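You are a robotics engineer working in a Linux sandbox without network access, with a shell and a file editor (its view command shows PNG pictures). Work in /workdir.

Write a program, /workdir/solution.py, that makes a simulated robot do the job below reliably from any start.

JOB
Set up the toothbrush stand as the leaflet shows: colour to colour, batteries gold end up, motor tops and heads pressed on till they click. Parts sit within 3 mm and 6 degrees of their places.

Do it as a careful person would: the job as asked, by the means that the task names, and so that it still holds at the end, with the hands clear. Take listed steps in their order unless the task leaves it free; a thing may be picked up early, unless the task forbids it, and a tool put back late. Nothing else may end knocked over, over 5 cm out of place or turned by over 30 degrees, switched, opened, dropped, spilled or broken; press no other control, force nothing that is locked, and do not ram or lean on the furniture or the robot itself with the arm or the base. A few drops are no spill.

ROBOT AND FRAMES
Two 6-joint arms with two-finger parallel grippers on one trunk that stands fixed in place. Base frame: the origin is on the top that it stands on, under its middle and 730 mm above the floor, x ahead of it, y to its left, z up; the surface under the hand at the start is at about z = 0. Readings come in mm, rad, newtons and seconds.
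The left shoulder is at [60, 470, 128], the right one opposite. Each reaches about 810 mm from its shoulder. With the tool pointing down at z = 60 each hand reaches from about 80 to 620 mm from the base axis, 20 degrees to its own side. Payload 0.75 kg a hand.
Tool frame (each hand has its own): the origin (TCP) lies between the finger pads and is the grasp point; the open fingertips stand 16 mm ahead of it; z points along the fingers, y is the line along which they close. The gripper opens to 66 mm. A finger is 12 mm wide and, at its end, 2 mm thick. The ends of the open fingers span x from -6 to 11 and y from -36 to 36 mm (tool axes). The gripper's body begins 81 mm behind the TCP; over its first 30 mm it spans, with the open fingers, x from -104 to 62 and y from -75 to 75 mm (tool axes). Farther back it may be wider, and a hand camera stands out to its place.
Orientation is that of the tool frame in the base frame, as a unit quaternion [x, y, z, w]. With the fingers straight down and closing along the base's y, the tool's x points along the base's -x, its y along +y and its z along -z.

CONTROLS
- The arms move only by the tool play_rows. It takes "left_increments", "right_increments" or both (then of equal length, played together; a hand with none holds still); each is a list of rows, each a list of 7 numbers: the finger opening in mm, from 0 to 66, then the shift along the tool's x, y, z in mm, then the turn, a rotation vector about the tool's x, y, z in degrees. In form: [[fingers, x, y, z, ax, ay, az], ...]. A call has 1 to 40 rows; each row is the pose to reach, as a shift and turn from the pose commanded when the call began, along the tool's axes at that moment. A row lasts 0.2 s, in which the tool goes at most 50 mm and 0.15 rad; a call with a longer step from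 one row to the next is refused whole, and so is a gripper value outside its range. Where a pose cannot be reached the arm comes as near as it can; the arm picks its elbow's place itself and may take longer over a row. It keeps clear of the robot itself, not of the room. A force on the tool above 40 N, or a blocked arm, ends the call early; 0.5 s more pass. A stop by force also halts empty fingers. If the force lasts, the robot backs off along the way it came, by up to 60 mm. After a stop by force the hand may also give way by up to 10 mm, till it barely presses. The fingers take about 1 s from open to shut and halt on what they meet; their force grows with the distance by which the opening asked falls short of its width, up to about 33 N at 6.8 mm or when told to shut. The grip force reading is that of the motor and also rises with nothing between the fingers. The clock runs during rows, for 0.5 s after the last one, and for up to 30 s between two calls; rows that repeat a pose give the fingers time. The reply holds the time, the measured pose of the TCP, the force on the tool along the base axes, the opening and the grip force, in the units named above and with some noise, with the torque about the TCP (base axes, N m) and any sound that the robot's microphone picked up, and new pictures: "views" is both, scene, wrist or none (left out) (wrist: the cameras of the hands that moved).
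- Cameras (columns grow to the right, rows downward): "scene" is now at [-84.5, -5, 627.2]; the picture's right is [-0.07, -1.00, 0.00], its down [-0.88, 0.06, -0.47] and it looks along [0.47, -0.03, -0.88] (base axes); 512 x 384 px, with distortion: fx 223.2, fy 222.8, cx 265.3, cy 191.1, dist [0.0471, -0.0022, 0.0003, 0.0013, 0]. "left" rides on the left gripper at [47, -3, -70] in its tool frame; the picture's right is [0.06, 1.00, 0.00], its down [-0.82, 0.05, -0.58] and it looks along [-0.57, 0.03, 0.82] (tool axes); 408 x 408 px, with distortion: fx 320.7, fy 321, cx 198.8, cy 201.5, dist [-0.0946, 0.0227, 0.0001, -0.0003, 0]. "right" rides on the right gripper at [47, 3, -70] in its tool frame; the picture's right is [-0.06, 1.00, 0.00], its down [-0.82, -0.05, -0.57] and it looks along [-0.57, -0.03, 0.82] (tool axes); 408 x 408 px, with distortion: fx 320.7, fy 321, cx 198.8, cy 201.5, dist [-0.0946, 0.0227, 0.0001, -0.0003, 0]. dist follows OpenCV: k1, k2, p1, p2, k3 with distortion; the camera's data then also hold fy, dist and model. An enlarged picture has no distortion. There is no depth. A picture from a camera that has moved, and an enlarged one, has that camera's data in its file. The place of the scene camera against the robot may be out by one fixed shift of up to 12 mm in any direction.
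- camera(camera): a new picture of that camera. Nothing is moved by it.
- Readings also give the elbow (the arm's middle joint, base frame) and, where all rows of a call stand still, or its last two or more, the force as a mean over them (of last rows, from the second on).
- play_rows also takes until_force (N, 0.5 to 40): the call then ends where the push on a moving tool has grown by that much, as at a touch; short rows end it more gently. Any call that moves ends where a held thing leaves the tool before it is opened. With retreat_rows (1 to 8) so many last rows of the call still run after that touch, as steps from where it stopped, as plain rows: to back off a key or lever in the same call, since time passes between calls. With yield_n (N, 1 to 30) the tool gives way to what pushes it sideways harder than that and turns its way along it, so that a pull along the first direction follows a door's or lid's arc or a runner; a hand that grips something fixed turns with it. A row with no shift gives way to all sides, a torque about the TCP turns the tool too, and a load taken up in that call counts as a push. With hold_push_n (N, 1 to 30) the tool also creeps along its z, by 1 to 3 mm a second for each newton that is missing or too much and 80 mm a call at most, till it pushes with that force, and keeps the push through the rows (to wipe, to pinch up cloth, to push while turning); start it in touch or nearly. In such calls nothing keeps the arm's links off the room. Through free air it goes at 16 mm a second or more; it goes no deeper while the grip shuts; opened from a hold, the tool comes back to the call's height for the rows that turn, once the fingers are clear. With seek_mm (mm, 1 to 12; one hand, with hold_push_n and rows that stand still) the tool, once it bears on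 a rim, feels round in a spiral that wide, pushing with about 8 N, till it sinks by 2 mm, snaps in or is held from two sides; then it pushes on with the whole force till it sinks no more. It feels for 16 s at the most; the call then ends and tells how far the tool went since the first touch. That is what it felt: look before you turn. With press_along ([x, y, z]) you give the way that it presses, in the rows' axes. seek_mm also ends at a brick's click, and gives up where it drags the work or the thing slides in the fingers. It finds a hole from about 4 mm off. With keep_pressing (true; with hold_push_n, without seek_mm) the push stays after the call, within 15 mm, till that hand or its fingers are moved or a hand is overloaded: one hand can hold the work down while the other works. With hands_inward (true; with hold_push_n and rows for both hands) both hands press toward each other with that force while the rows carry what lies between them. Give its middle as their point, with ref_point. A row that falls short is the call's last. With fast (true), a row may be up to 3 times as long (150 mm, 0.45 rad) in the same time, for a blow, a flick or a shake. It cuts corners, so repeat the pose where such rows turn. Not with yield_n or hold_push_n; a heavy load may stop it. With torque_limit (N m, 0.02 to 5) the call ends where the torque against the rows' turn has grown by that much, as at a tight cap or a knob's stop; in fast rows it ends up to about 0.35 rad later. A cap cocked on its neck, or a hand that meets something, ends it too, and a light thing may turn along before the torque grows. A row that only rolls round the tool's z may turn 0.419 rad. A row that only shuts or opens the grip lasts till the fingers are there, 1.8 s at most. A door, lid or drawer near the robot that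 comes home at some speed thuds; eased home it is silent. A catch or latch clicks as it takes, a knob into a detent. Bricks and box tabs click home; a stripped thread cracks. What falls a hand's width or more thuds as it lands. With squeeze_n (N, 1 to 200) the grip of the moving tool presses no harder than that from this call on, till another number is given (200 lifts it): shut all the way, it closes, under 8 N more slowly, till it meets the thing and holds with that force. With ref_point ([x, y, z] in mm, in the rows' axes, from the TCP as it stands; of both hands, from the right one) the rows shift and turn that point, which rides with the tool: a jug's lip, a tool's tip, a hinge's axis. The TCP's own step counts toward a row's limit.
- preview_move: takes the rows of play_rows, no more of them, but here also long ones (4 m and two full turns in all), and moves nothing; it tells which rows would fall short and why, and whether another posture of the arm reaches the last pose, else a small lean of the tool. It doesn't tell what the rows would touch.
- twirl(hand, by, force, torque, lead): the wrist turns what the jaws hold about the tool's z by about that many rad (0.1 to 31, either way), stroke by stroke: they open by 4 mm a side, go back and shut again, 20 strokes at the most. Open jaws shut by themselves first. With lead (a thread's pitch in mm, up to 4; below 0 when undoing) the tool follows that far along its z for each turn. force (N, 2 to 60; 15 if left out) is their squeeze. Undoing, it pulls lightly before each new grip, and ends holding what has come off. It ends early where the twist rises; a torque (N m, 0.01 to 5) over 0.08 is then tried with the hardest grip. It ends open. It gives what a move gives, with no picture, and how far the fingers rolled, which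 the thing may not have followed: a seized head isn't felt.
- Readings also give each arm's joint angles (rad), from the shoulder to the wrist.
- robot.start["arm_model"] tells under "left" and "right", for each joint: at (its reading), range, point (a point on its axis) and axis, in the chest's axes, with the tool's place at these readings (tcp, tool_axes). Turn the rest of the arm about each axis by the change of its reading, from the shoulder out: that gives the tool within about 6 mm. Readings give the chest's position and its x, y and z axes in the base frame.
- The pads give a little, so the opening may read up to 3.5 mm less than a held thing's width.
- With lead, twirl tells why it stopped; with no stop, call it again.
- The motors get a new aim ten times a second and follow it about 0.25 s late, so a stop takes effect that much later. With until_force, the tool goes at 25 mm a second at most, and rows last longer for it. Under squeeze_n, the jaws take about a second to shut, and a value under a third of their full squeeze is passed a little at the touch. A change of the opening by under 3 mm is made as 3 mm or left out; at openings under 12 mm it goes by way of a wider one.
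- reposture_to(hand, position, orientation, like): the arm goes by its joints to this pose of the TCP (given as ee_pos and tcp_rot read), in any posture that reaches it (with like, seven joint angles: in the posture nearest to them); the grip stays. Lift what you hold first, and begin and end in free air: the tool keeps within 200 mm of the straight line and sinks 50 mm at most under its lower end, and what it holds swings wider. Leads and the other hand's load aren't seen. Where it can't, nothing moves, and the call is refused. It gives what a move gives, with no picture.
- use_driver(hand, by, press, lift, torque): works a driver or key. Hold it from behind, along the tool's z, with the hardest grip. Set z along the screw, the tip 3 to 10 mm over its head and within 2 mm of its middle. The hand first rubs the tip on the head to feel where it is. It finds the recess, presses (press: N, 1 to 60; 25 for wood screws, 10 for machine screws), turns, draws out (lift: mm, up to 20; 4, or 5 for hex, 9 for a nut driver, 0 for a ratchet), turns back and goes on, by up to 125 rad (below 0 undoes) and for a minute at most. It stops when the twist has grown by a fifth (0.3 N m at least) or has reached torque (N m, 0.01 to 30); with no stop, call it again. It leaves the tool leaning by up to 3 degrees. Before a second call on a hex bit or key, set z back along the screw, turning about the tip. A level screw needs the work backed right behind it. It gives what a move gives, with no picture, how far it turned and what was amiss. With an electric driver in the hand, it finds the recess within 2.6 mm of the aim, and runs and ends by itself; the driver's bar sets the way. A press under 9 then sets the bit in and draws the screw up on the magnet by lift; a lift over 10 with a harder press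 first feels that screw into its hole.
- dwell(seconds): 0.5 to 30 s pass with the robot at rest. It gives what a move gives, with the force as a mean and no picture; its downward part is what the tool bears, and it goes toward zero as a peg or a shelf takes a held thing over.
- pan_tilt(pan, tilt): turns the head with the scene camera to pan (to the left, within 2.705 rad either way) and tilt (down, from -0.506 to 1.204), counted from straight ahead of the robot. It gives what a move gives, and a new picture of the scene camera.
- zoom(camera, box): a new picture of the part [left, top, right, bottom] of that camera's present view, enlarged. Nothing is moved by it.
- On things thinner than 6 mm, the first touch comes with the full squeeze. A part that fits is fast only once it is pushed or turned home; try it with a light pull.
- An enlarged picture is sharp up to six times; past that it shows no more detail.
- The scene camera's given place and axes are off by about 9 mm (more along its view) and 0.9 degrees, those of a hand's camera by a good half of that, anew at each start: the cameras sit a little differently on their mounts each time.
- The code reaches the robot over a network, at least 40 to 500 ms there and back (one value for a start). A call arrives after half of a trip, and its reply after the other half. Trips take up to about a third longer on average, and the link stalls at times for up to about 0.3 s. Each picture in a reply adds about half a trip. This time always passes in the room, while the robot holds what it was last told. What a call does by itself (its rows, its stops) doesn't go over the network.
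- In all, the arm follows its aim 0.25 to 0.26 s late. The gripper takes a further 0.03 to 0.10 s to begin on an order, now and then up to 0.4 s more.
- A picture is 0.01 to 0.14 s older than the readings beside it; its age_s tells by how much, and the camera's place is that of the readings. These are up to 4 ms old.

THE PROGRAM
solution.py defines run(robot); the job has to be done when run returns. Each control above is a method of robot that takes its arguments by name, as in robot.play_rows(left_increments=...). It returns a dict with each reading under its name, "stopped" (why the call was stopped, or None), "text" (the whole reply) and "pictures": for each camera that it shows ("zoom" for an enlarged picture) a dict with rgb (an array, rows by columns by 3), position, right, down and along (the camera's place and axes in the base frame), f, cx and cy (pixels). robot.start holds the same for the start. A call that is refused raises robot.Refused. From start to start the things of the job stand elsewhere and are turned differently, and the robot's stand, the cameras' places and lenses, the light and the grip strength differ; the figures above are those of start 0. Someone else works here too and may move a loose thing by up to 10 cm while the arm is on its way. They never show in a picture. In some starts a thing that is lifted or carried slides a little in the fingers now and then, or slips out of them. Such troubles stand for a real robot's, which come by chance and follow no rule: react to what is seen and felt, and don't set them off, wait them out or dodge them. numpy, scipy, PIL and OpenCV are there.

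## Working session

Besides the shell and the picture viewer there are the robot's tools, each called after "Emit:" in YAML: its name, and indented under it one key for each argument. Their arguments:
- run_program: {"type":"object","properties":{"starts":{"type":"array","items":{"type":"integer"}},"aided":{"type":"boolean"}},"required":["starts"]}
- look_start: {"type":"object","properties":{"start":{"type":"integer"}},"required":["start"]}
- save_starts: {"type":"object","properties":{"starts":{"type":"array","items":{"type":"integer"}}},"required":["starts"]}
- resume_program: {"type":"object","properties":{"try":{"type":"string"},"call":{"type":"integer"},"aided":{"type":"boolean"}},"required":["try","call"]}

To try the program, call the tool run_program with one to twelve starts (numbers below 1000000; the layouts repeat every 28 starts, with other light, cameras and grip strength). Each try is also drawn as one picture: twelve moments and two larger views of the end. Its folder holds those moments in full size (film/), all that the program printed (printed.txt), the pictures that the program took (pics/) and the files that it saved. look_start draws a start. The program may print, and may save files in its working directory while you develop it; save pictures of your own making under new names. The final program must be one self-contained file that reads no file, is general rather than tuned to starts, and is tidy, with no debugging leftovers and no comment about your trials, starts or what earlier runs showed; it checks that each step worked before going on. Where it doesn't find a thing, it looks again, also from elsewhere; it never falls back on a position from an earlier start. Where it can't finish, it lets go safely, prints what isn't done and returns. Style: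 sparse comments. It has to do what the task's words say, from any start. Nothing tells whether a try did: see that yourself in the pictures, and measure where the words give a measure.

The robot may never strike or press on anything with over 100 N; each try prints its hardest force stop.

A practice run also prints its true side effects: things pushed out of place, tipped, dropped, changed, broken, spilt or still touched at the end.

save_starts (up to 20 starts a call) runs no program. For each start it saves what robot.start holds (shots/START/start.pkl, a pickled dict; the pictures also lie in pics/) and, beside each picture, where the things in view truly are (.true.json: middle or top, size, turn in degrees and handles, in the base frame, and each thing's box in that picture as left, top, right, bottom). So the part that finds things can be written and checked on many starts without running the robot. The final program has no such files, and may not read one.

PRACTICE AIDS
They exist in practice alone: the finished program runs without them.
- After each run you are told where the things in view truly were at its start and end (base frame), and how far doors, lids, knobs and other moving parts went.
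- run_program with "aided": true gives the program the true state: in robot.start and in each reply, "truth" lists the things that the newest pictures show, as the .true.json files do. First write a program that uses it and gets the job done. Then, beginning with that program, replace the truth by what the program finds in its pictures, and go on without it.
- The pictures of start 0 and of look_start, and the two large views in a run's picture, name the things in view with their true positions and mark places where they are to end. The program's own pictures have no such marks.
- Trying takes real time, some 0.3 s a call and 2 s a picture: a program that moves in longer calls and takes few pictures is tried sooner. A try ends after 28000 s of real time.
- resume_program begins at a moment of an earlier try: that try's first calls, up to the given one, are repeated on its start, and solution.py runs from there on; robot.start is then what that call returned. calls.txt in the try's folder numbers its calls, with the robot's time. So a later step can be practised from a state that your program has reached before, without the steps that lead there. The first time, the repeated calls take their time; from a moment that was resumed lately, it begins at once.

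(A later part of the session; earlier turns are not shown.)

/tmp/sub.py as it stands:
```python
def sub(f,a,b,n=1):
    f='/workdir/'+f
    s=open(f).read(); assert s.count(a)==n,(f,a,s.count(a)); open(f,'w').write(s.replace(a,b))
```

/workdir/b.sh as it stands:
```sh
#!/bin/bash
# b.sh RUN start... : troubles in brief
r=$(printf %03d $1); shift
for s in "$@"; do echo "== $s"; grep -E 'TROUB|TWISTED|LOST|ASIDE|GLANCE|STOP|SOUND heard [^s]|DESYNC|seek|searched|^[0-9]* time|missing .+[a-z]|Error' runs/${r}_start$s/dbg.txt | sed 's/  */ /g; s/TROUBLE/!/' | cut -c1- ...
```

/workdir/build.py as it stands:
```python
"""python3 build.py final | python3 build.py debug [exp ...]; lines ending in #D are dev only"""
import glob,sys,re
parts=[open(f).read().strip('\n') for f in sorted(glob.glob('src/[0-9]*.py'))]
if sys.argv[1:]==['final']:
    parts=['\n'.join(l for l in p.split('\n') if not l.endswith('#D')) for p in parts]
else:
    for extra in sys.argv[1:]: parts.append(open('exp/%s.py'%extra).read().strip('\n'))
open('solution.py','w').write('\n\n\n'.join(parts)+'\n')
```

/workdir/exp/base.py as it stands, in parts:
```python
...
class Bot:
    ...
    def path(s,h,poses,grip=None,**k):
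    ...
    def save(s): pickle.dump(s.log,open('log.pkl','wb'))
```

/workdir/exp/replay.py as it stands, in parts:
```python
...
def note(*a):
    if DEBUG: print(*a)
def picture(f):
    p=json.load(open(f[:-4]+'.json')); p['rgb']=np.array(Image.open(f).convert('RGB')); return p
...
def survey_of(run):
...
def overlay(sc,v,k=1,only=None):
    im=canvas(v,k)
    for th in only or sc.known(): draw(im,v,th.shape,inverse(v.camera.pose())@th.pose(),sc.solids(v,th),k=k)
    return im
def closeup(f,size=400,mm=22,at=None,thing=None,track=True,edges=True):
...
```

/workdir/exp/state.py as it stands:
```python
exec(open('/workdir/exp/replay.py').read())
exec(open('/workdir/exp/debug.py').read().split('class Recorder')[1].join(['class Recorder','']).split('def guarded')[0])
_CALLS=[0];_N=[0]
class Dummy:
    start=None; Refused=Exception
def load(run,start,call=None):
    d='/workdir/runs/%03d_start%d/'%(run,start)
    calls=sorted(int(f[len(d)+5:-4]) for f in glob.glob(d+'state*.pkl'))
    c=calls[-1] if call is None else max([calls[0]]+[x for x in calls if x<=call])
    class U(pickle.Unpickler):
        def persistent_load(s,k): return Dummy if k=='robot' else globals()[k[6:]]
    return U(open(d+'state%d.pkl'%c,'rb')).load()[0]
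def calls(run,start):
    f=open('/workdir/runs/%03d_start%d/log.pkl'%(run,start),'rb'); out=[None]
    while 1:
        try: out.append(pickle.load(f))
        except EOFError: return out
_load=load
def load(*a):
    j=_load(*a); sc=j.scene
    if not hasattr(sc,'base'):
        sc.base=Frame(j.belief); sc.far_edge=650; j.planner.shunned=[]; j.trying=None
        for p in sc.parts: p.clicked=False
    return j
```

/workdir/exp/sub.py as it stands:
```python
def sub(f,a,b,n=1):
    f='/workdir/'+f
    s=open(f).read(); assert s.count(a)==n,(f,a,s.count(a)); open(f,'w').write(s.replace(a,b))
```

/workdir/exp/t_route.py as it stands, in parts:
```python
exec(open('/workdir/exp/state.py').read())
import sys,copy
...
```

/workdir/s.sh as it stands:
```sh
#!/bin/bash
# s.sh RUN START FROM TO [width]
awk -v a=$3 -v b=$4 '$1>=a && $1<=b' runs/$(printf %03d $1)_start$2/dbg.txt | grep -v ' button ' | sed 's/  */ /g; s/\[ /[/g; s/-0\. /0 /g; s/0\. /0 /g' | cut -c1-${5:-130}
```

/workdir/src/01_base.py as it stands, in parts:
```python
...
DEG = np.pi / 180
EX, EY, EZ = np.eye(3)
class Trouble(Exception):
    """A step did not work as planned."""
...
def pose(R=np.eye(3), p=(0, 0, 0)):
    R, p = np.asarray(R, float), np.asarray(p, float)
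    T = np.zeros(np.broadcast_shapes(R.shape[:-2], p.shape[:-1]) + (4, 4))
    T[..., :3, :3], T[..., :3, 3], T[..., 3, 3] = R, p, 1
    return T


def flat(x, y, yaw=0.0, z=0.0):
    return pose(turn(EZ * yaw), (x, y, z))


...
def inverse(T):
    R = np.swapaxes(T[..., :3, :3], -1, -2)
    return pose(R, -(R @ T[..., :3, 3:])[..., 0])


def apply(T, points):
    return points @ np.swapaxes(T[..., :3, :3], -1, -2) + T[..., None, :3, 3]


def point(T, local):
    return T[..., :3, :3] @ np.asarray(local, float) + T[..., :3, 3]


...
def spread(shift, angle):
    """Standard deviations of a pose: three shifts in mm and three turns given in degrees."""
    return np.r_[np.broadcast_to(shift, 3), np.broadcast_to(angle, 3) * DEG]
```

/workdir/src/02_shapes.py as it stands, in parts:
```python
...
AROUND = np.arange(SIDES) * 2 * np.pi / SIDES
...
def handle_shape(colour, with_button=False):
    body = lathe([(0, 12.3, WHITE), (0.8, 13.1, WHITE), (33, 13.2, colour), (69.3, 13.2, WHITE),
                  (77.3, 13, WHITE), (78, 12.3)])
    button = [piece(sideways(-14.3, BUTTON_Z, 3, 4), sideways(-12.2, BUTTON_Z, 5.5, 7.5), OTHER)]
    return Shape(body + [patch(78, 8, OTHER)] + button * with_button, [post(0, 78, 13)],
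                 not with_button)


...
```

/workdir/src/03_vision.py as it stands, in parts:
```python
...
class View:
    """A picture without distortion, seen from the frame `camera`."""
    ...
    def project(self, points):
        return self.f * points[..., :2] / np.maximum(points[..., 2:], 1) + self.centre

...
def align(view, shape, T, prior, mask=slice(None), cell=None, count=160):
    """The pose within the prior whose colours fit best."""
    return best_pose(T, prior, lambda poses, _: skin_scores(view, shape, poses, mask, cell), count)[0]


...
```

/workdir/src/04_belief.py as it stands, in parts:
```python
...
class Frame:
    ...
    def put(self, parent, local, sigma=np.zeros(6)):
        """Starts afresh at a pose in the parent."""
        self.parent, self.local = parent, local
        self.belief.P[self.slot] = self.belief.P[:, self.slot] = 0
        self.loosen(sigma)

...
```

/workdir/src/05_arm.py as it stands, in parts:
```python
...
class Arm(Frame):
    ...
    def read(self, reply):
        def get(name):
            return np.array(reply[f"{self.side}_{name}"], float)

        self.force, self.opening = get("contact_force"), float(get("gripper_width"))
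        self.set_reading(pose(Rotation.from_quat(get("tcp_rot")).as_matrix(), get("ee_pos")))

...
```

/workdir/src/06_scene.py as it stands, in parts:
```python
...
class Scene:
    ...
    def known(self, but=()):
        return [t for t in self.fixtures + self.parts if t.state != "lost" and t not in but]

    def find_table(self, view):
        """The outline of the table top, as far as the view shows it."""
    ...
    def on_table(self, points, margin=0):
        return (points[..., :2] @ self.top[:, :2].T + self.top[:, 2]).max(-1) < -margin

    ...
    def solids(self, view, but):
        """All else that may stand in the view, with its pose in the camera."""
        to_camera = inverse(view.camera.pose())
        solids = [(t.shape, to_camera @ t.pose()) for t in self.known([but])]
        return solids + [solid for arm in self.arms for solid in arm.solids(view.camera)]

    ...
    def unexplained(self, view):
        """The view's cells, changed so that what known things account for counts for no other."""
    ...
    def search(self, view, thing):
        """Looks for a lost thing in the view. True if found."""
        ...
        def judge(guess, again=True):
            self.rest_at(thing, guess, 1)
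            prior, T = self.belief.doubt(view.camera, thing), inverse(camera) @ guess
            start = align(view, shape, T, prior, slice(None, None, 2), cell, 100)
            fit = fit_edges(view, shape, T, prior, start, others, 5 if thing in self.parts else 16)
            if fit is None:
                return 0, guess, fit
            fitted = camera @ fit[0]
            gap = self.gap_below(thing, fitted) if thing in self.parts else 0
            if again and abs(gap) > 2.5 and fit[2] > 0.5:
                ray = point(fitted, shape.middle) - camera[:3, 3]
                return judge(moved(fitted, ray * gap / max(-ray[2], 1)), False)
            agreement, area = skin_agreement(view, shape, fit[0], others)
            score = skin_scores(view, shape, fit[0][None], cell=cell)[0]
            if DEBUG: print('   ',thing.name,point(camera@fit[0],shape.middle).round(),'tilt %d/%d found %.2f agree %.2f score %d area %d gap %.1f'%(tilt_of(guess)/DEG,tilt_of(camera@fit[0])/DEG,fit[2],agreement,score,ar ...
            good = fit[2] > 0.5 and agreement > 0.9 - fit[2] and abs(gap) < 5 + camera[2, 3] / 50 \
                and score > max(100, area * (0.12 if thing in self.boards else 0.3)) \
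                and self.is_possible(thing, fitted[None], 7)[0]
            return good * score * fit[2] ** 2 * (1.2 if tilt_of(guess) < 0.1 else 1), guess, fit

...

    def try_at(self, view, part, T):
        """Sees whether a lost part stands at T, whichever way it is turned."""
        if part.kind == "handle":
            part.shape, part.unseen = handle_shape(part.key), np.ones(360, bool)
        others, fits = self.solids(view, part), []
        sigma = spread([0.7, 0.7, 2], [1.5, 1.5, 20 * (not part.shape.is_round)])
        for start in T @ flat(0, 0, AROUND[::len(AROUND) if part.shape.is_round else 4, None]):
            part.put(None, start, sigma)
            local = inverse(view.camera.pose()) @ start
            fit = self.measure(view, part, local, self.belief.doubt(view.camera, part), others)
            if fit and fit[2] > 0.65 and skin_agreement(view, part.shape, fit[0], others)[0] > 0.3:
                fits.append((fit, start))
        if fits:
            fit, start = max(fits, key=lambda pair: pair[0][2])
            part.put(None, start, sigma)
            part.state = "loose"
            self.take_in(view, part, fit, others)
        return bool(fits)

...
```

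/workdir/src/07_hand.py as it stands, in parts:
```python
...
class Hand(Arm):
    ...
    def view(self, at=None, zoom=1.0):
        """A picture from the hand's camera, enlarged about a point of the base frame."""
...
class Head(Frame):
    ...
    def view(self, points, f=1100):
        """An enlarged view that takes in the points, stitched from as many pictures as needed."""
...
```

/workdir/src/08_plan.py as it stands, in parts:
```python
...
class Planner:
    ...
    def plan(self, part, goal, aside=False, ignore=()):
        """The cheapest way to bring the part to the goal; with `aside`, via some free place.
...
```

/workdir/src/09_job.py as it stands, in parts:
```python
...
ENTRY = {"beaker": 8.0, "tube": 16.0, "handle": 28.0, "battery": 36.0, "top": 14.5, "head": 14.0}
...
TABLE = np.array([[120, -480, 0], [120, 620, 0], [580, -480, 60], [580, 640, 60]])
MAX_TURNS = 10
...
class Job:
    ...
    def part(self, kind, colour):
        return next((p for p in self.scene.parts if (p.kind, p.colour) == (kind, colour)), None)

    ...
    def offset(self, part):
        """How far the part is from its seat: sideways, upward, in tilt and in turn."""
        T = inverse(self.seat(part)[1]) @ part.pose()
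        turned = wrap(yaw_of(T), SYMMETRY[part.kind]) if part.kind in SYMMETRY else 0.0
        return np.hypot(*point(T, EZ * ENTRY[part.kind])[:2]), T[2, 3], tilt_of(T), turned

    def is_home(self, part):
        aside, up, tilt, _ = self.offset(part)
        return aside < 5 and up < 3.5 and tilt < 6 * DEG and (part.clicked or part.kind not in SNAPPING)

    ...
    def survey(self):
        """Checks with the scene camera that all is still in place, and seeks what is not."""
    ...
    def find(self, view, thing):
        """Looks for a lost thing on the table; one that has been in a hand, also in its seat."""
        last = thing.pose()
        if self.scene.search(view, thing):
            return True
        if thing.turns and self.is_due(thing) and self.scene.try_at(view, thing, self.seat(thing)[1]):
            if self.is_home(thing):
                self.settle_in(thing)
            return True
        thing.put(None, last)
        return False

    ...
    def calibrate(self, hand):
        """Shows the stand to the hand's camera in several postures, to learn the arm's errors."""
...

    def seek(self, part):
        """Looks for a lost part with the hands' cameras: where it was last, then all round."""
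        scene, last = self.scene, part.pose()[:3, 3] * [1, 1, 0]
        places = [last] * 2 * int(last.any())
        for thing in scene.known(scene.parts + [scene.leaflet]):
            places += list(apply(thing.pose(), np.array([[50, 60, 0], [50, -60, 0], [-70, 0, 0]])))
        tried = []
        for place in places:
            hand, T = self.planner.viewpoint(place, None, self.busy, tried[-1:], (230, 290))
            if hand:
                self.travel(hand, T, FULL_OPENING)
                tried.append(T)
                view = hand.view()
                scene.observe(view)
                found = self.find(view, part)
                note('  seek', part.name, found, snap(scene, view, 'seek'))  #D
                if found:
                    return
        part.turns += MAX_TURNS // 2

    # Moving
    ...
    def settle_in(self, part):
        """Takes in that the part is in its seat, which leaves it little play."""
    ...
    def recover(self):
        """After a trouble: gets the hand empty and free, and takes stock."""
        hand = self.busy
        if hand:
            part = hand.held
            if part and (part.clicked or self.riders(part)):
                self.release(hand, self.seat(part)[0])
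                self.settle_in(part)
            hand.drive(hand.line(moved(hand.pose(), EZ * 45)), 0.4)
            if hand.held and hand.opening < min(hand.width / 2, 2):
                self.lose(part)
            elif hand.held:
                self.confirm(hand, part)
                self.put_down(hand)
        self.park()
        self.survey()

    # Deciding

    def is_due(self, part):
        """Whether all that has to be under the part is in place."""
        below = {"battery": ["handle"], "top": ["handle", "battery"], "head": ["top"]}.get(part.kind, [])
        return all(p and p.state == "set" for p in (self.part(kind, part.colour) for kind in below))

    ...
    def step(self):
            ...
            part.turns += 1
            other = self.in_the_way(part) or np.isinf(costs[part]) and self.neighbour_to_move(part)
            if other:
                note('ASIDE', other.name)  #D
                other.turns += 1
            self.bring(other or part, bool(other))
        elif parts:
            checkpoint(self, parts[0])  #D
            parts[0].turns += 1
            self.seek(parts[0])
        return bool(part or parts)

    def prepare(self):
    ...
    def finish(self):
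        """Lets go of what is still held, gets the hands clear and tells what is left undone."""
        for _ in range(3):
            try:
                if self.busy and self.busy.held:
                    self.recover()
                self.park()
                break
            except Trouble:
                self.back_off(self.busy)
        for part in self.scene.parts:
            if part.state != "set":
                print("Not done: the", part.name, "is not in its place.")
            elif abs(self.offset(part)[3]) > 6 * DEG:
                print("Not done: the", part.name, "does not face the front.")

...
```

View /tmp/a.png

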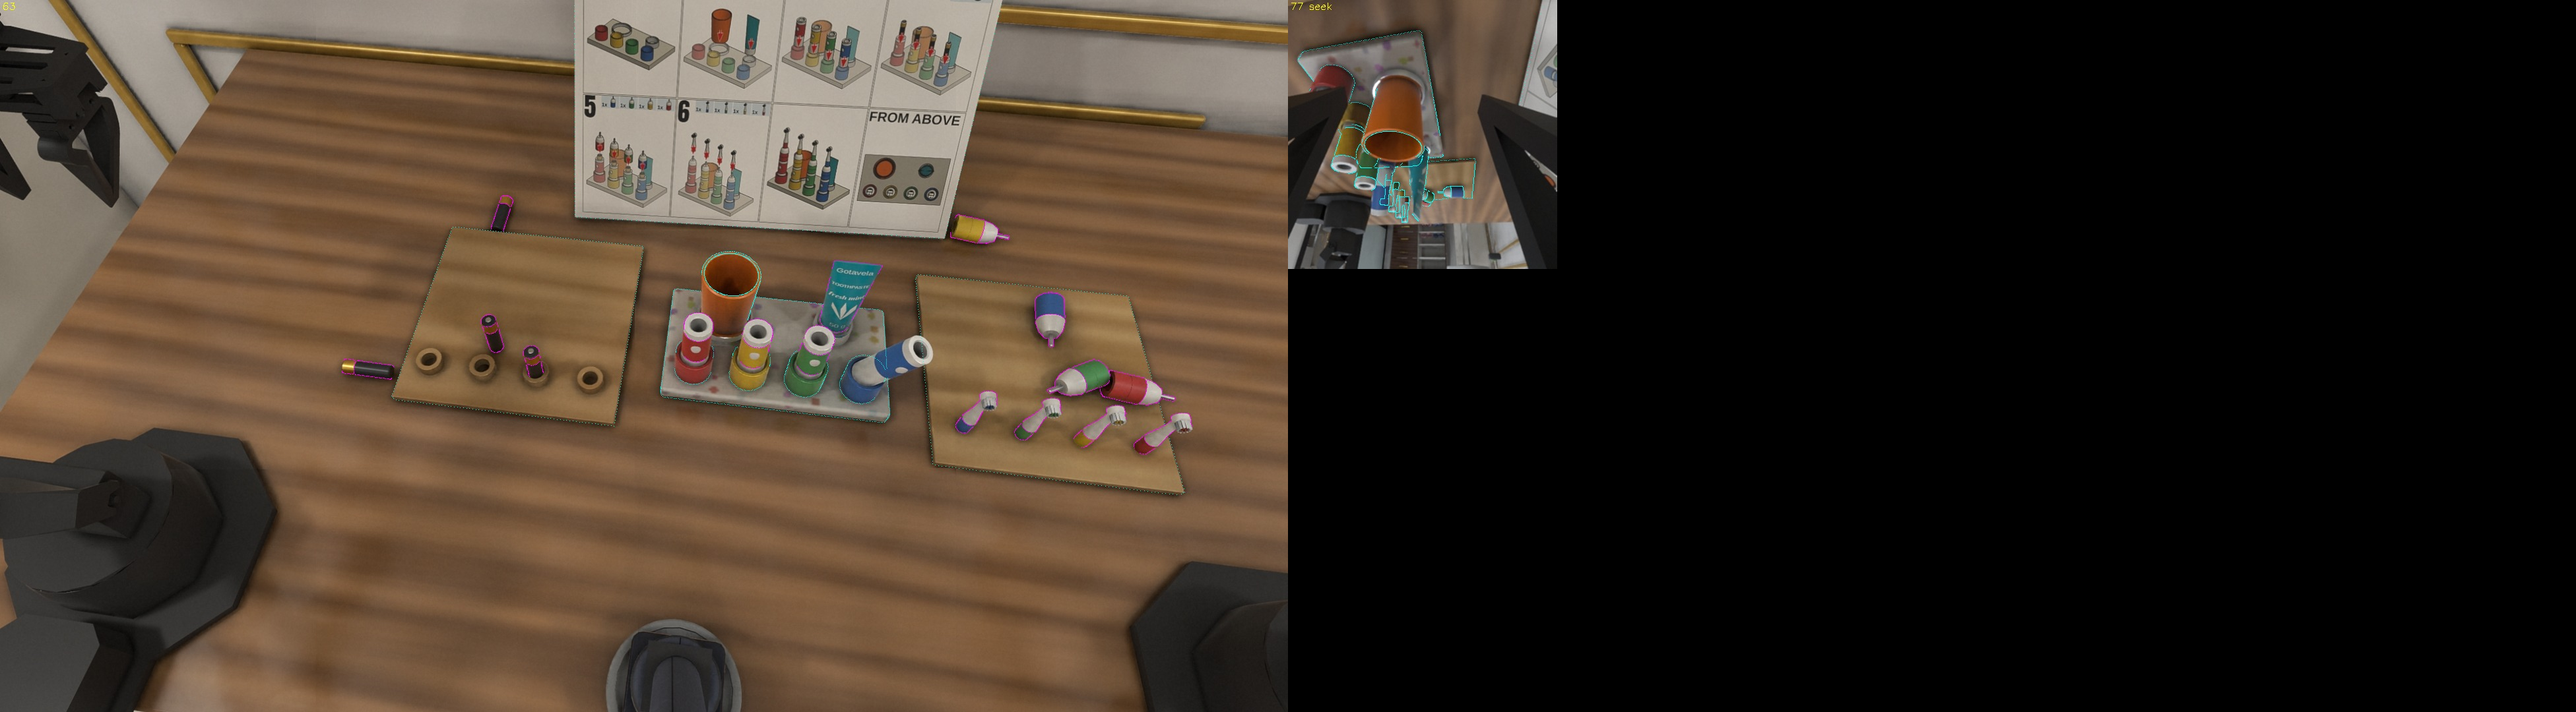

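```bash
cd /workdir && cat > /tmp/ed.py <<'E'
exec(open('exp/sub.py').read())
sub('src/06_scene.py','''    def try_at(self, view, part, T):
        """Sees whether a lost part stands at T, whichever way it is turned."""
        if part.kind == "handle":
            part.shape, part.unseen = handle_shape(part.key), np.ones(360, bool)
        others, fits = self.solids(view, part), []
        sigma = spread([0.7, 0.7, 2], [1.5, 1.5, 20 * (not part.shape.is_round)])
        for start in T @ flat(0, 0, AROUND[::len(AROUND) if part.shape.is_round else 4, None]):
            part.put(None, start, sigma)
''','''    def try_at(self, view, part, T, leaning=False):
        """Sees whether a lost part stands at T, or leans with its foot near T, turned any way."""
        if part.kind == "handle":
            part.shape, part.unseen = handle_shape(part.key), np.ones(360, bool)
        others, fits, camera = self.solids(view, part), [], view.camera.pose()
        sigma = spread([0.7, 0.7, 2], [1.5, 1.5, 20 * (not part.shape.is_round)])
        starts = T @ flat(0, 0, AROUND[::len(AROUND) if part.shape.is_round else 4, None])
        if leaning:
            sigma, cell = sigma * [3, 3, 1, 3, 3, 1], self.unexplained(view)
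            prior = np.diag(spread([2, 2, 4], [20, 20, 0]) ** 2)
            starts = [camera @ align(view, part.shape, inverse(camera) @ start, prior, cell=cell, count=600)
                      for start in starts]
        for start in starts:
            part.put(None, start, sigma)
''')
sub('src/06_scene.py','''            local = inverse(view.camera.pose()) @ start
''','''            local = inverse(camera) @ start
''')
sub('src/09_job.py','''        if thing.turns and self.is_due(thing) and self.scene.try_at(view, thing, self.seat(thing)[1]):
            if self.is_home(thing):
                self.settle_in(thing)
            return True
''','''        if thing.turns and self.is_due(thing):
            seat = self.seat(thing)[1]
            mouth = seat @ pose(p=EZ * (ENTRY[thing.kind] - 5))
            if self.scene.try_at(view, thing, seat) or self.scene.try_at(view, thing, mouth, True):
                if self.is_home(thing):
                    self.settle_in(thing)
                return True
''')
E
python3 /tmp/ed.py
cat >> exp/state.py <<'E'
def survey_at(job,run,start,last):
    """the mosaic whose last picture is call `last`"""
    d='/workdir/runs/%03d_start%d/pics/'%(run,start); zs=[]
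    for n in range(last,0,-1):
        f=d+'%03d_zoom.png'%n
        if not os.path.exists(f): break
        p=picture(f)
        if p['rgb'].shape[1]!=512: break
        zs.append(p)
    M=np.zeros((1080,1952,3),np.float32); c=np.array([976,540.])
    for p in zs[::-1]:
        s=1100/p['f']
        L=cv2.warpAffine(np.float32(p['rgb'])+1,np.array([[s,0,c[0]-s*p['cx']],[0,s,c[1]-s*p['cy']]]),(1952,1080),flags=cv2.INTER_LINEAR,borderValue=(np.nan,)*3)
        new=~np.isnan(L[...,0]); sh=new&(M[...,0]>0); M[new]=L[new]*(M[sh].mean(0)/L[sh].mean(0) if sh.sum()>200 else 1)
    return View(job.head,np.uint8(M.clip(0,255)),1100,c)
import os
E
cat > /tmp/t.py <<'E'
exec(open('/workdir/exp/state.py').read())
np.set_printoptions(precision=1,suppress=True)
j=load(21,16,226); v=survey_at(j,21,16,226); p=j.part('handle','blue'); print(p.state)
import time; t=time.time()
print(j.find(v,p),time.time()-t,np.divide(j.offset(p),[1,1,DEG,DEG]),p.faced,point(p.pose(),p.shape.middle))
print(j.planner.plan(p,j.seat(p)[1])[0], j.planner.plan(p,j.seat(p)[1])[2])
im=overlay(j.scene,v,1,[p]); u=v.project(point(inverse(v.camera.pose())@p.pose(),p.shape.middle)).astype(int)
Image.fromarray(cv2.resize(im[u[1]-100:u[1]+100,u[0]-130:u[0]+130],None,fx=2,fy=2)).save('/tmp/a.png')
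E
python3 /tmp/t.py; grep -i 'blue' runs/021_start16/*.txt | grep -v dbg | head
```

```text
lost
False 0.23179221153259277 [  56.1    4.4   83.1 -141. ] False [ 322.1 -187.5   25.3]
10.23771533232434 [[-0.4 -0.7 -0.6  8.8]
 [-0.3  0.7 -0.6  8.3]
 [ 0.9  0.  -0.5 44.9]
 [ 0.   0.   0.   1. ]]
runs/021_start16/printed.txt:Not done: the blue handle is not in its place.
runs/021_start16/printed.txt:Not done: the blue top is not in its place.
runs/021_start16/printed.txt:Not done: the blue head is not in its place./workdir/src/03_vision.py:73: RuntimeWarning: divide by zero encountered in divide
  weight = np.minimum(count / len(tints) * 10, 1)[:, None, None] * TINT_WEIGHT
```

View /tmp/a.png

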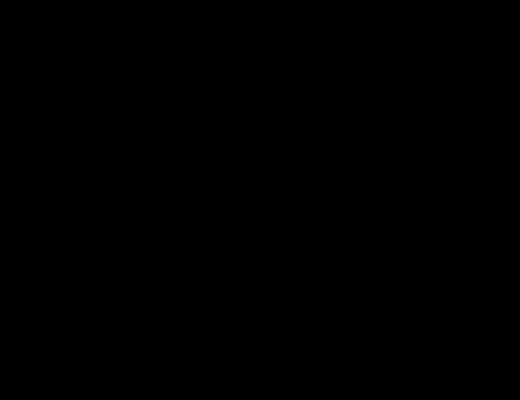

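```bash
cd /workdir && ls runs/021_start16/pics | grep png | awk -F_ '$1>200 && $1<235' | tr '\n' ' '; sed -n '210,230p' runs/021_start16/calls.txt | cut -c1-60
```

```text
201_zoom.png 202_zoom.png 203_zoom.png 205_zoom.png 208_zoom.png 211_zoom.png 214_zoom.png 216_zoom.png 223_zoom.png 226_zoom.png 230_zoom.png 231_zoom.png 232_zoom.png 233_zoom.png 234_zoom.png 210 326.3 s zoom
211 326.5 s zoom
212 326.7 s zoom
213 329.3 s play_rows
214 334.3 s play_rows
215 334.5 s zoom
216 334.7 s zoom
217 334.9 s zoom
218 335.1 s zoom
219 335.3 s zoom
220 335.5 s zoom
221 335.7 s zoom
222 336.0 s zoom
223 336.2 s zoom
224 336.4 s zoom
225 336.6 s zoom
226 336.8 s zoom
227 343.2 s play_rows
228 343.3 s zoom
229 347.1 s play_rows
230 347.2 s zoom
```

```bash
cd /workdir && python3 - <<'E'
s=open('exp/state.py').read()
s=s[:s.index('def survey_at')]+'''def survey_at(job,run,start,n):
    """the survey from its overlay picture vNNN.jpg"""
    rgb=cv2.imread('/workdir/runs/%03d_start%d/v%03d.jpg'%(run,start,n))[...,::-1].copy()
    seen=apply(inverse(job.head.pose()),TABLE); seen=(seen[:,:2]/seen[:,2:]).clip([-1,-.55],[1,.55])*1100
    return View(job.head,rgb,1100,np.array(rgb.shape[1::-1])/2-(seen.min(0)+seen.max(0))/2)
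'''
open('exp/state.py','w').write(s)
E
sed -i 's/survey_at(j,21,16,226)/survey_at(j,21,16,63)/' /tmp/t.py; python3 /tmp/t.py
```

```text
lost
True 0.7633163928985596 [10.3 22.2 24.9 -5.7] True [ 287.5 -166.4   73.7]
0.5852984467935027 [[-1.   0.   0.   3.5]
 [ 0.   1.   0.   0. ]
 [ 0.   0.  -1.  77. ]
 [ 0.   0.   0.   1. ]]
```

View /tmp/a.png

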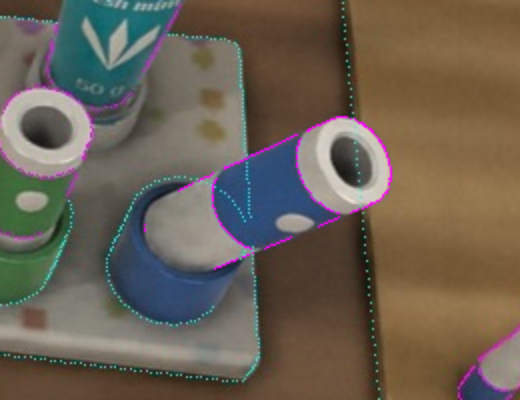

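```bash
cd /workdir && cat > /tmp/t.py <<'E'
exec(open('/workdir/exp/state.py').read())
np.set_printoptions(precision=1,suppress=True)
sc,v=survey_of('/workdir/runs/021_start19')
sc.find_table(v)
DEBUG=1
for t in sc.fixtures: print(t.name,sc.search(v,t))
im=overlay(sc,v,1)
Image.fromarray(cv2.resize(im,None,fx=.55,fy=.55,interpolation=cv2.INTER_AREA)).save('/tmp/a.png')
E
python3 /tmp/t.py; ls runs/021_start19/pics | grep png | head -22 | tr '\n' ' '; grep -n -A22 'def leaflet_shape' src/02_shapes.py
```

```text
    stand [328.  24.  -2.] tilt 0/0 found 0.83 agree 0.83 score 26805 area 38813 gap 0.0 True
stand True
    leaflet [620.  58. 128.] tilt 0/0 found 0.99 agree 0.80 score 59707 area 197332 gap 0.0 True
    leaflet [602.  -1. 133.] tilt 0/12 found 0.44 agree 0.63 score 38610 area 208634 gap 0.0 True
    leaflet [605. 106. 143.] tilt 0/1 found 0.46 agree 0.64 score 39388 area 197468 gap 0.0 True
leaflet True
    board [339. 281.   4.] tilt 0/0 found 0.80 agree 0.59 score 44537 area 74227 gap 0.0 True
    board [301. 280.   5.] tilt 0/0 found 0.36 agree 0.41 score 32655 area 80112 gap 0.0 True
    board [339. 281.   4.] tilt 0/0 found 0.79 agree 0.58 score 43861 area 74140 gap 0.0 True
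    board [330. 263.   8.] tilt 0/0 found 0.10 agree 0.47 score 35325 area 75873 gap 0.0 True
    board [339. 281.   4.] tilt 0/0 found 0.81 agree 0.59 score 44335 area 74206 gap 0.0 True
board True
    board [ 348. -231.    7.] tilt 0/0 found 0.95 agree 0.79 score 72643 area 92352 gap 0.0 True
    board [ 349. -231.    7.] tilt 0/0 found 0.94 agree 0.79 score 72678 area 92304 gap 0.0 True
    board [ 348. -208.    9.] tilt 0/0 found 0.45 agree 0.67 score 61470 area 91571 gap 0.0 True
    board [ 349. -231.    7.] tilt 0/0 found 0.95 agree 0.79 score 72624 area 92233 gap 0.0 True
    board [ 348. -231.    7.] tilt 0/0 found 0.95 agree 0.79 score 72380 area 92375 gap 0.0 True
board True
000_left.png 000_right.png 000_scene.png 001_scene.png 007_zoom.png 008_zoom.png 010_zoom.png 011_zoom.png 012_zoom.png 013_zoom.png 014_zoom.png 015_zoom.png 016_zoom.png 017_zoom.png 018_zoom.png 020_zoom.png 023_zoom.png 025_zoom.png 029_zoom.png 034_zoom.png 037_zoom.png 041_zoom.png 200:def leaflet_shape():
201-    h, run = LEAFLET_HALF, LEAFLET_RUN
202-    return Shape([piece(square(0, 0, run + 26, -h, h), square(LEAFLET_Z, run - 1, run + 1, -h, h),
203-                        WHITE)], [("tent", np.array([run, 0, 0]), (run, h, LEAFLET_Z))])
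204-
205-
206-FINGER = np.array([(16, -1.4, 8.5, -0.1, 1.7), (-36, -20.2, 19.3, 5.15, 23.3),
207-                   (-50, -26, 27, 6.3, 40), (-80, -26, 27, 6.3, 60)])
208-
209-
210-@functools.lru_cache(8)
211-def fingers_shape(opening):
212-    """Both fingers in the tool frame, from rows (z, x0, x1, inner face, outer face)."""
213-    pieces = []
214-    for side in (1, -1):
215-        rings = [square(z, x0, x1, *sorted([side * (opening / 2 + a), side * (opening / 2 + b)]))
216-                 for z, x0, x1, a, b in FINGER]
217-        pieces += [piece(low, high, OTHER if i else BLACK)
218-                   for i, (high, low) in enumerate(zip(rings, rings[1:]))]
219-    return Shape(pieces, pitch=1.0)
220-
221-
```

View /tmp/a.png

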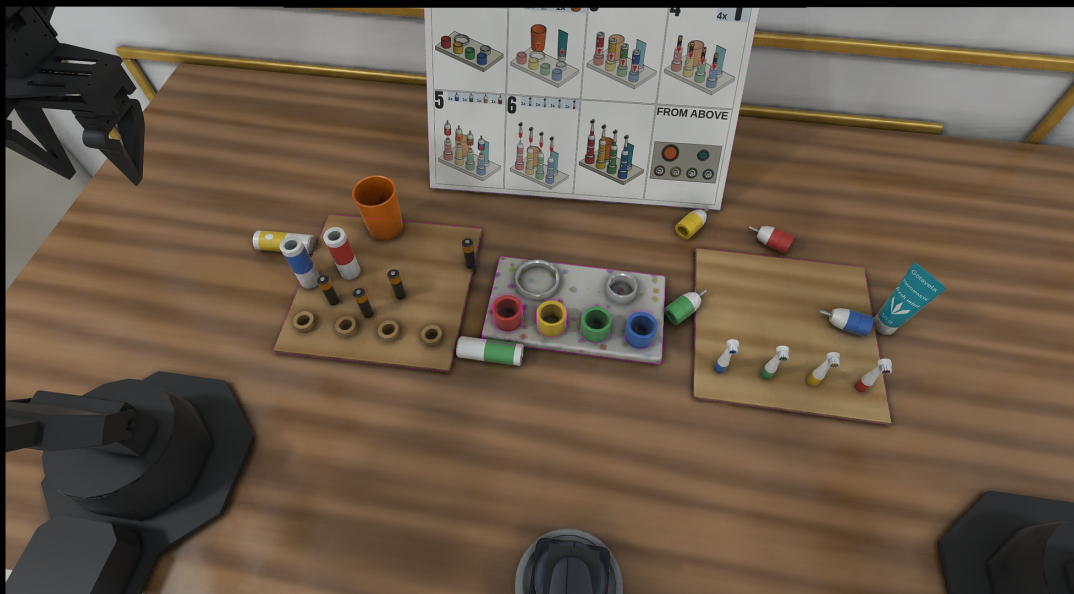

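```bash
cd /workdir && cat > /tmp/ed.py <<'E'
exec(open('exp/sub.py').read())
sub('src/06_scene.py','''0.12 if thing in self.boards else 0.3''','''0.12 if thing in self.fixtures[1:] else 0.3''')
sub('src/09_job.py','''        self.survey()
        for hand in self.hands:
            self.calibrate(hand)
''','''        for _ in range(3):
            self.survey()
            if all(thing.state != "lost" for thing in self.scene.fixtures):
                break
        if self.scene.stand.state == "lost" and not self.seek(self.scene.stand):
            raise Trouble("the stand is not to be found")
        for hand in self.hands:
            self.calibrate(hand)
''')
sub('src/09_job.py','''                if found:
                    return
        part.turns += MAX_TURNS // 2
''','''                if found:
                    return True
        return False
''')
sub('src/09_job.py','''            parts[0].turns += 1
            self.seek(parts[0])
''','''            parts[0].turns += 1
            if not self.seek(parts[0]):
                parts[0].turns += MAX_TURNS // 2
''')
sub('src/09_job.py','''    def seek(self, part):
        """Looks for a lost part with the hands' cameras: where it was last, then all round."""
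        scene, last = self.scene, part.pose()[:3, 3] * [1, 1, 0]
        places = [last] * 2 * int(last.any())
        for thing in scene.known(scene.parts + [scene.leaflet]):
            places += list(apply(thing.pose(), np.array([[50, 60, 0], [50, -60, 0], [-70, 0, 0]])))
''','''    def seek(self, thing):
        """Looks for a lost thing with the hands' cameras: where it was last, then all round."""
        scene, last = self.scene, thing.pose()[:3, 3] * [1, 1, 0]
        grid = np.array([(x, y, 0) for y in range(-390, 480, 145) for x in (240, 390)], float)
        places = [last] * 2 * int(last.any()) + list(grid[scene.on_table(grid)])
''')
sub('src/09_job.py','''                found = self.find(view, part)
                note('  seek', part.name, found''','''                found = self.find(view, thing)
                note('  seek', thing.name, found''')
E
python3 /tmp/ed.py
for s in 7 13 14 15 16 17 18 19; do echo $s $(awk '/ plan /{k=$3" "$4} / entered /{c[k" "n]++} /=====/{n=$1} END{for(x in c) if(c[x]>2) printf "%s:%d ",x,c[x]}' runs/021_start$s/dbg.txt); done; ./b.sh 21 14
```

```text
7
13
14 battery cost 252:7
15
16
17
18
19
== 14
88 GLANCE battery 26 | 88 ! the battery has been moved | 406 ! out of reach | 678 time 981 | 
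```

```bash
cd /workdir && ./s.sh 21 14 252 312 100 | grep -v 'hover' | head -48; ./s.sh 21 14 396 412 120; python3 - <<'E'
exec(open('/workdir/exp/state.py').read())
c=calls(21,14); print(c[406][0], c[406][2]['text'][:400]); print(np.round(c[406][2]['left_joint angles'],2),np.round(c[406][2]['right_joint angles'],2))
E
```

```text
252 v80 True d [1. -0.9 1. 2.2 0.2 -0.1] cam 0.4 n11
252 SET battery [2.3 2.1 2. 0 ] False
252 ===== battery 350s
254 v81 True d [2.1 -0.1 -0.2 0.1 -0.3 -0.2] cam 2.0 n1
254 plan battery cost 9.2 left tilt 50 at 46 room 3.5
258 v82 True d [-0.8 -0.4 0.2 0.1 0.2 -0.1] cam 0.8 n3
258 plan battery cost 9.1 left tilt 50 at 46 room 3.6
260 v83 True d [-0.1 0.1 -0.4 0.1 -0.1 0.2] cam 0.4 n3
262 v84 True d [-0.2 -0.3 -0.2 0 0 -0.1] cam 0.6 n3
262 at grasp [-0.8 0.6 0.5 -0.1 0.1 -0.2]
263 closed 12.5 want 14.0 25.4
265 v85 True d [0.2 -0.1 -0.5 -0.5 -0.5 0 ] cam 0.8 n3
265 goes to 0 [244.2 -102.8 59.5] left 4.3
267 v86 True d [-0.4 -0.1 0 -0.2 1.1 0 ] cam 1.8 n10
269 v87 True d [0 0.5 -0.1 0.9 0.1 0 ] cam 0.1 n6
271 v88 True d [1. 0.4 -0.2 0.8 -1.9 0 ] cam 0.1 n6
273 v89 True d [0.8 0.2 0.1 0.4 -1.6 0 ] cam 0.3 n6
275 v90 None d [0 0 0 0 0 -0.] cam 1.2 n5
276 entered [-3. 0.4 35.2 -0.1 1. -0.1] [-0.2 -2.1 7.9]
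277 wiggled [-2.4 1.7 35.2 0 1.2 0 ] [1.5 -9.9 4. ]
280 v91 True d [-0.4 -0.2 0.2 -0.2 0.3 0 ] cam 1.5 n6
281 entered [-2.5 0.9 35.9 0.1 1. -0.4] [1.1 -4.5 6.8]
282 wiggled [-2.5 1.8 35.8 0.3 1. 0 ] [1.5 -10.8 1.6]
285 v92 True d [-0.8 -0.1 0.2 -0.2 1.3 0 ] cam 0.7 n6
287 v93 True d [-0.4 0 0 -0.1 0.8 0 ] cam 0.3 n6
289 v94 None d [0 0 0 0 0 0.] cam 0.4 n5
290 entered [-3. 3.8 36.6 0.5 1.2 -0.5] [0.3 -4.4 7.9]
291 wiggled [-2.9 2.4 36.8 0.3 1.2 0 ] [1.6 -11.1 2.9]
294 v95 True d [1.2 0.4 -0.4 0.7 -2.2 0 ] cam 1.9 n6
296 v96 True d [-0.7 -0.3 0.2 -0.6 1. 0 ] cam 1.4 n6
298 v97 True d [-0.4 -0.3 0.2 -0.5 0.7 0 ] cam 1.3 n6
299 entered [-1. 0.7 34.5 0.1 0.7 0 ] [-0.3 0.1 5. ]
300 wiggled [-0.9 1.1 34.4 0.1 0.8 0.1] [2.5 -12.3 1.3]
303 v98 True d [-0.1 0 0 -0.1 0.3 0 ] cam 2.1 n6
305 v99 True d [0 0.3 0 0.5 0.1 0 ] cam 0.2 n6
307 v100 True d [0.7 -0.4 -0.3 -0.7 -1.3 0 ] cam 0.4 n6
308 entered [-2.1 1. 35.3 0.1 0.7 0 ] [2.1 -0.9 5.7]
309 wiggled [-2.2 0.6 35.4 -0.1 0.6 -0.1] [1.6 -11.5 1.8]
312 v101 True d [-0.4 0 0.1 0 0.5 0 ] cam 0.6 n6
396 press 10 [0.1 0.7 -2.2 0.3 -0.2 -60.1] [0.5 -0.4 12.1] dq [0.1 0.1 0 -0.1 0 0.1]
397 SOUND heard snap
397 press 14 [-0.2 0.5 -3.6 0.1 -0.1 -60.1] [-0.8 -4.2 15.1] dq [0 0.2 0 0 0 0 ]
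400 v130 True d [0.6 -0.2 1.5 0.1 -0.1 0 ] cam 1.6 n8
400 SET green top [0.1 -0.1 0 0 ] True
400 ===== blue top 572s
402 v131 True d [0.2 -1.7 -1.9 0.3 -0.2 0.2] cam 2.1 n4
402 plan blue top cost 13.3 right tilt -59 at 21 room 3.6
405 v132 True d [2.1 -1.5 -0.6 -0.1 -0.3 0 ] cam 2.7 n3
405 plan blue top cost 13.2 right tilt -59 at 21 room 3.4
406 TROUBLE out of reach
play_rows t: 670.9
left_ee_pos: [243.7, 473.3, 268.4]
left_tcp_rot: [0.007, 1.0, 0.018, -0.01]
left_contact_force: [0.2, -0.4, 0.3]
left_moment: [0.0, 0.02, -0.03]
left_gripper_width: 66.0
left_grasp_force: 0.0
left_joint angles: [0.019, -0.553, 0.0, 1.946, -0.035, 1.772, -0.003]
left_elbow: [-47.0, 472.3, 415.2]
right_ee_pos: [127.8, -235.8, 55.4]
right_tcp_rot: [0.768, 0.581, 0.265, -0.053]
right_contact_
[ 0.02 -0.55  0.    1.95 -0.04  1.77 -0.  ] [ 1.58 -0.42  0.    2.72 -0.75  0.54 -2.26]
```

```bash
cd /workdir && cat > /tmp/t.py <<'E'
exec(open('/workdir/exp/state.py').read())
ims=[closeup('/workdir/runs/021_start14/l%03d.pkl'%n,400,32,np.array([0,0,10.])) for n in (87,89,91,100)]
Image.fromarray(np.hstack(ims)).save('/tmp/a.png')
c=calls(21,14); print(c[406][2]['text'][400:1200])
E
python3 /tmp/t.py; ./s.sh 21 14 312 330 100 | grep -v ' v[0-9]'; grep -n 'LOW\|HIGH\|STRETCHED' src/05_arm.py
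```

```text
force: [1.2, 1.1, 3.2]
right_moment: [-0.14, -0.07, 0.0]
right_gripper_width: 35.6
right_grasp_force: 0.0
right_joint angles: [1.578, -0.417, 0.0, 2.719, -0.747, 0.538, -2.265]
right_elbow: [60.0, -536.9, 426.0]
right hand out of reach, approached as far as the arm can: row 1 (row 1: the arm would meet the robot's body; short by 5.0 mm and 0.017 rad)
right joints allow a turn about the tool's z of: [5.236, -0.698]
chest position: [0.1, -0.1, 128.0]
chest axes: [[1.0, 0.0, 0.0], [0.0, 1.0, 0.0], [0.0, 0.0, 1.0]]
head pan, tilt: [0.148, 0.998]
312 hover [-3. 1. 41.8 -0.4 0.6 -0.1]
314 hover [-1.7 1. 42.7 -0.2 0.5 -0.3]
316 hover [-1.2 -0.1 41.8 -0.2 0.4 0 ]
317 entered [-0.8 2.5 35.6 1. 0.6 0.1] [-1.7 -1.6 3.5]
318 wiggled [-2.1 2.2 35.5 0.7 0.7 -0.3] [2.9 -11.3 1. ]
321 hover [-2.3 -0.8 43.3 0 0.3 -0.2]
323 hover [-0.4 0 42.6 0.6 -0.3 0.3]
324 entered [0.1 1. 31.9 0.3 0.1 0.1] [1. 1.5 2. ]
325 down [-0.7 1.8 8.5 0.4 0.5 -0.3] [-0.7 -2. 3.7]
328 SET battery [1.4 4.5 1.6 0 ] False
330 SET again battery [0.6 1.2 1.4 0 ]
330 ===== yellow top 470s
4:LOW = np.array([-175, -104, 2, -175, -105, -175]) * DEG
5:HIGH = np.array([175, 70, 178, 175, 126, 175]) * DEG
6:STRETCHED = 0.62  # with a straighter elbow than this, the force readings are of no use
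122:        return joints(inverse(self.parent.pose()) @ T, STRETCHED + self.offset()[2]) - self.offset()
```

View /tmp/a.png

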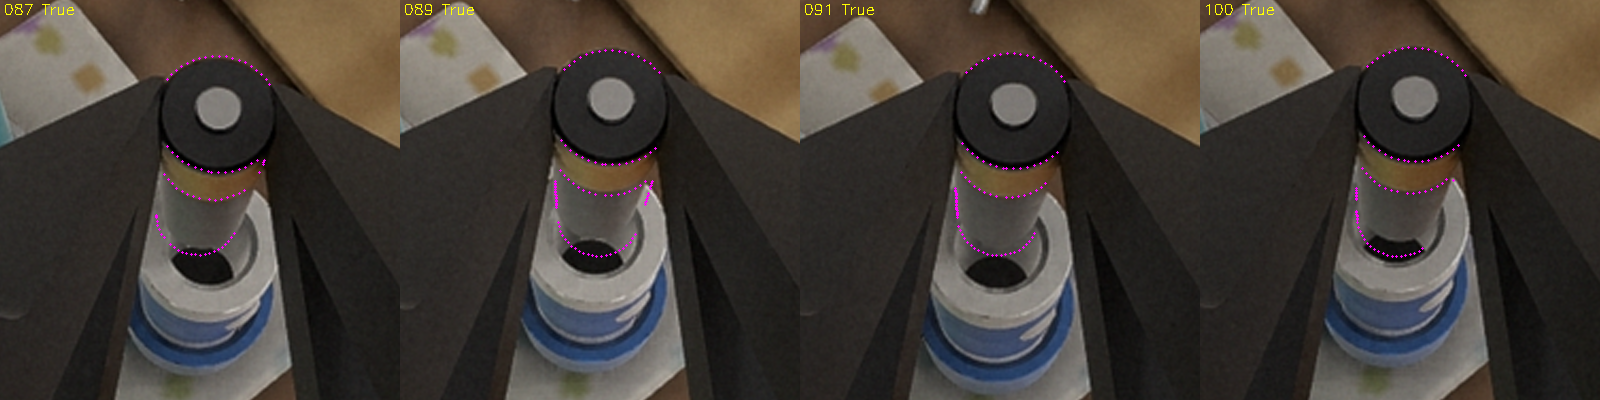

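```bash
cd /workdir && python3 build.py debug e8 && python3 -m pyflakes solution.py 2>/dev/null | head; python3 -c "exec(open('solution.py').read())"
```

```text
(no output)
```

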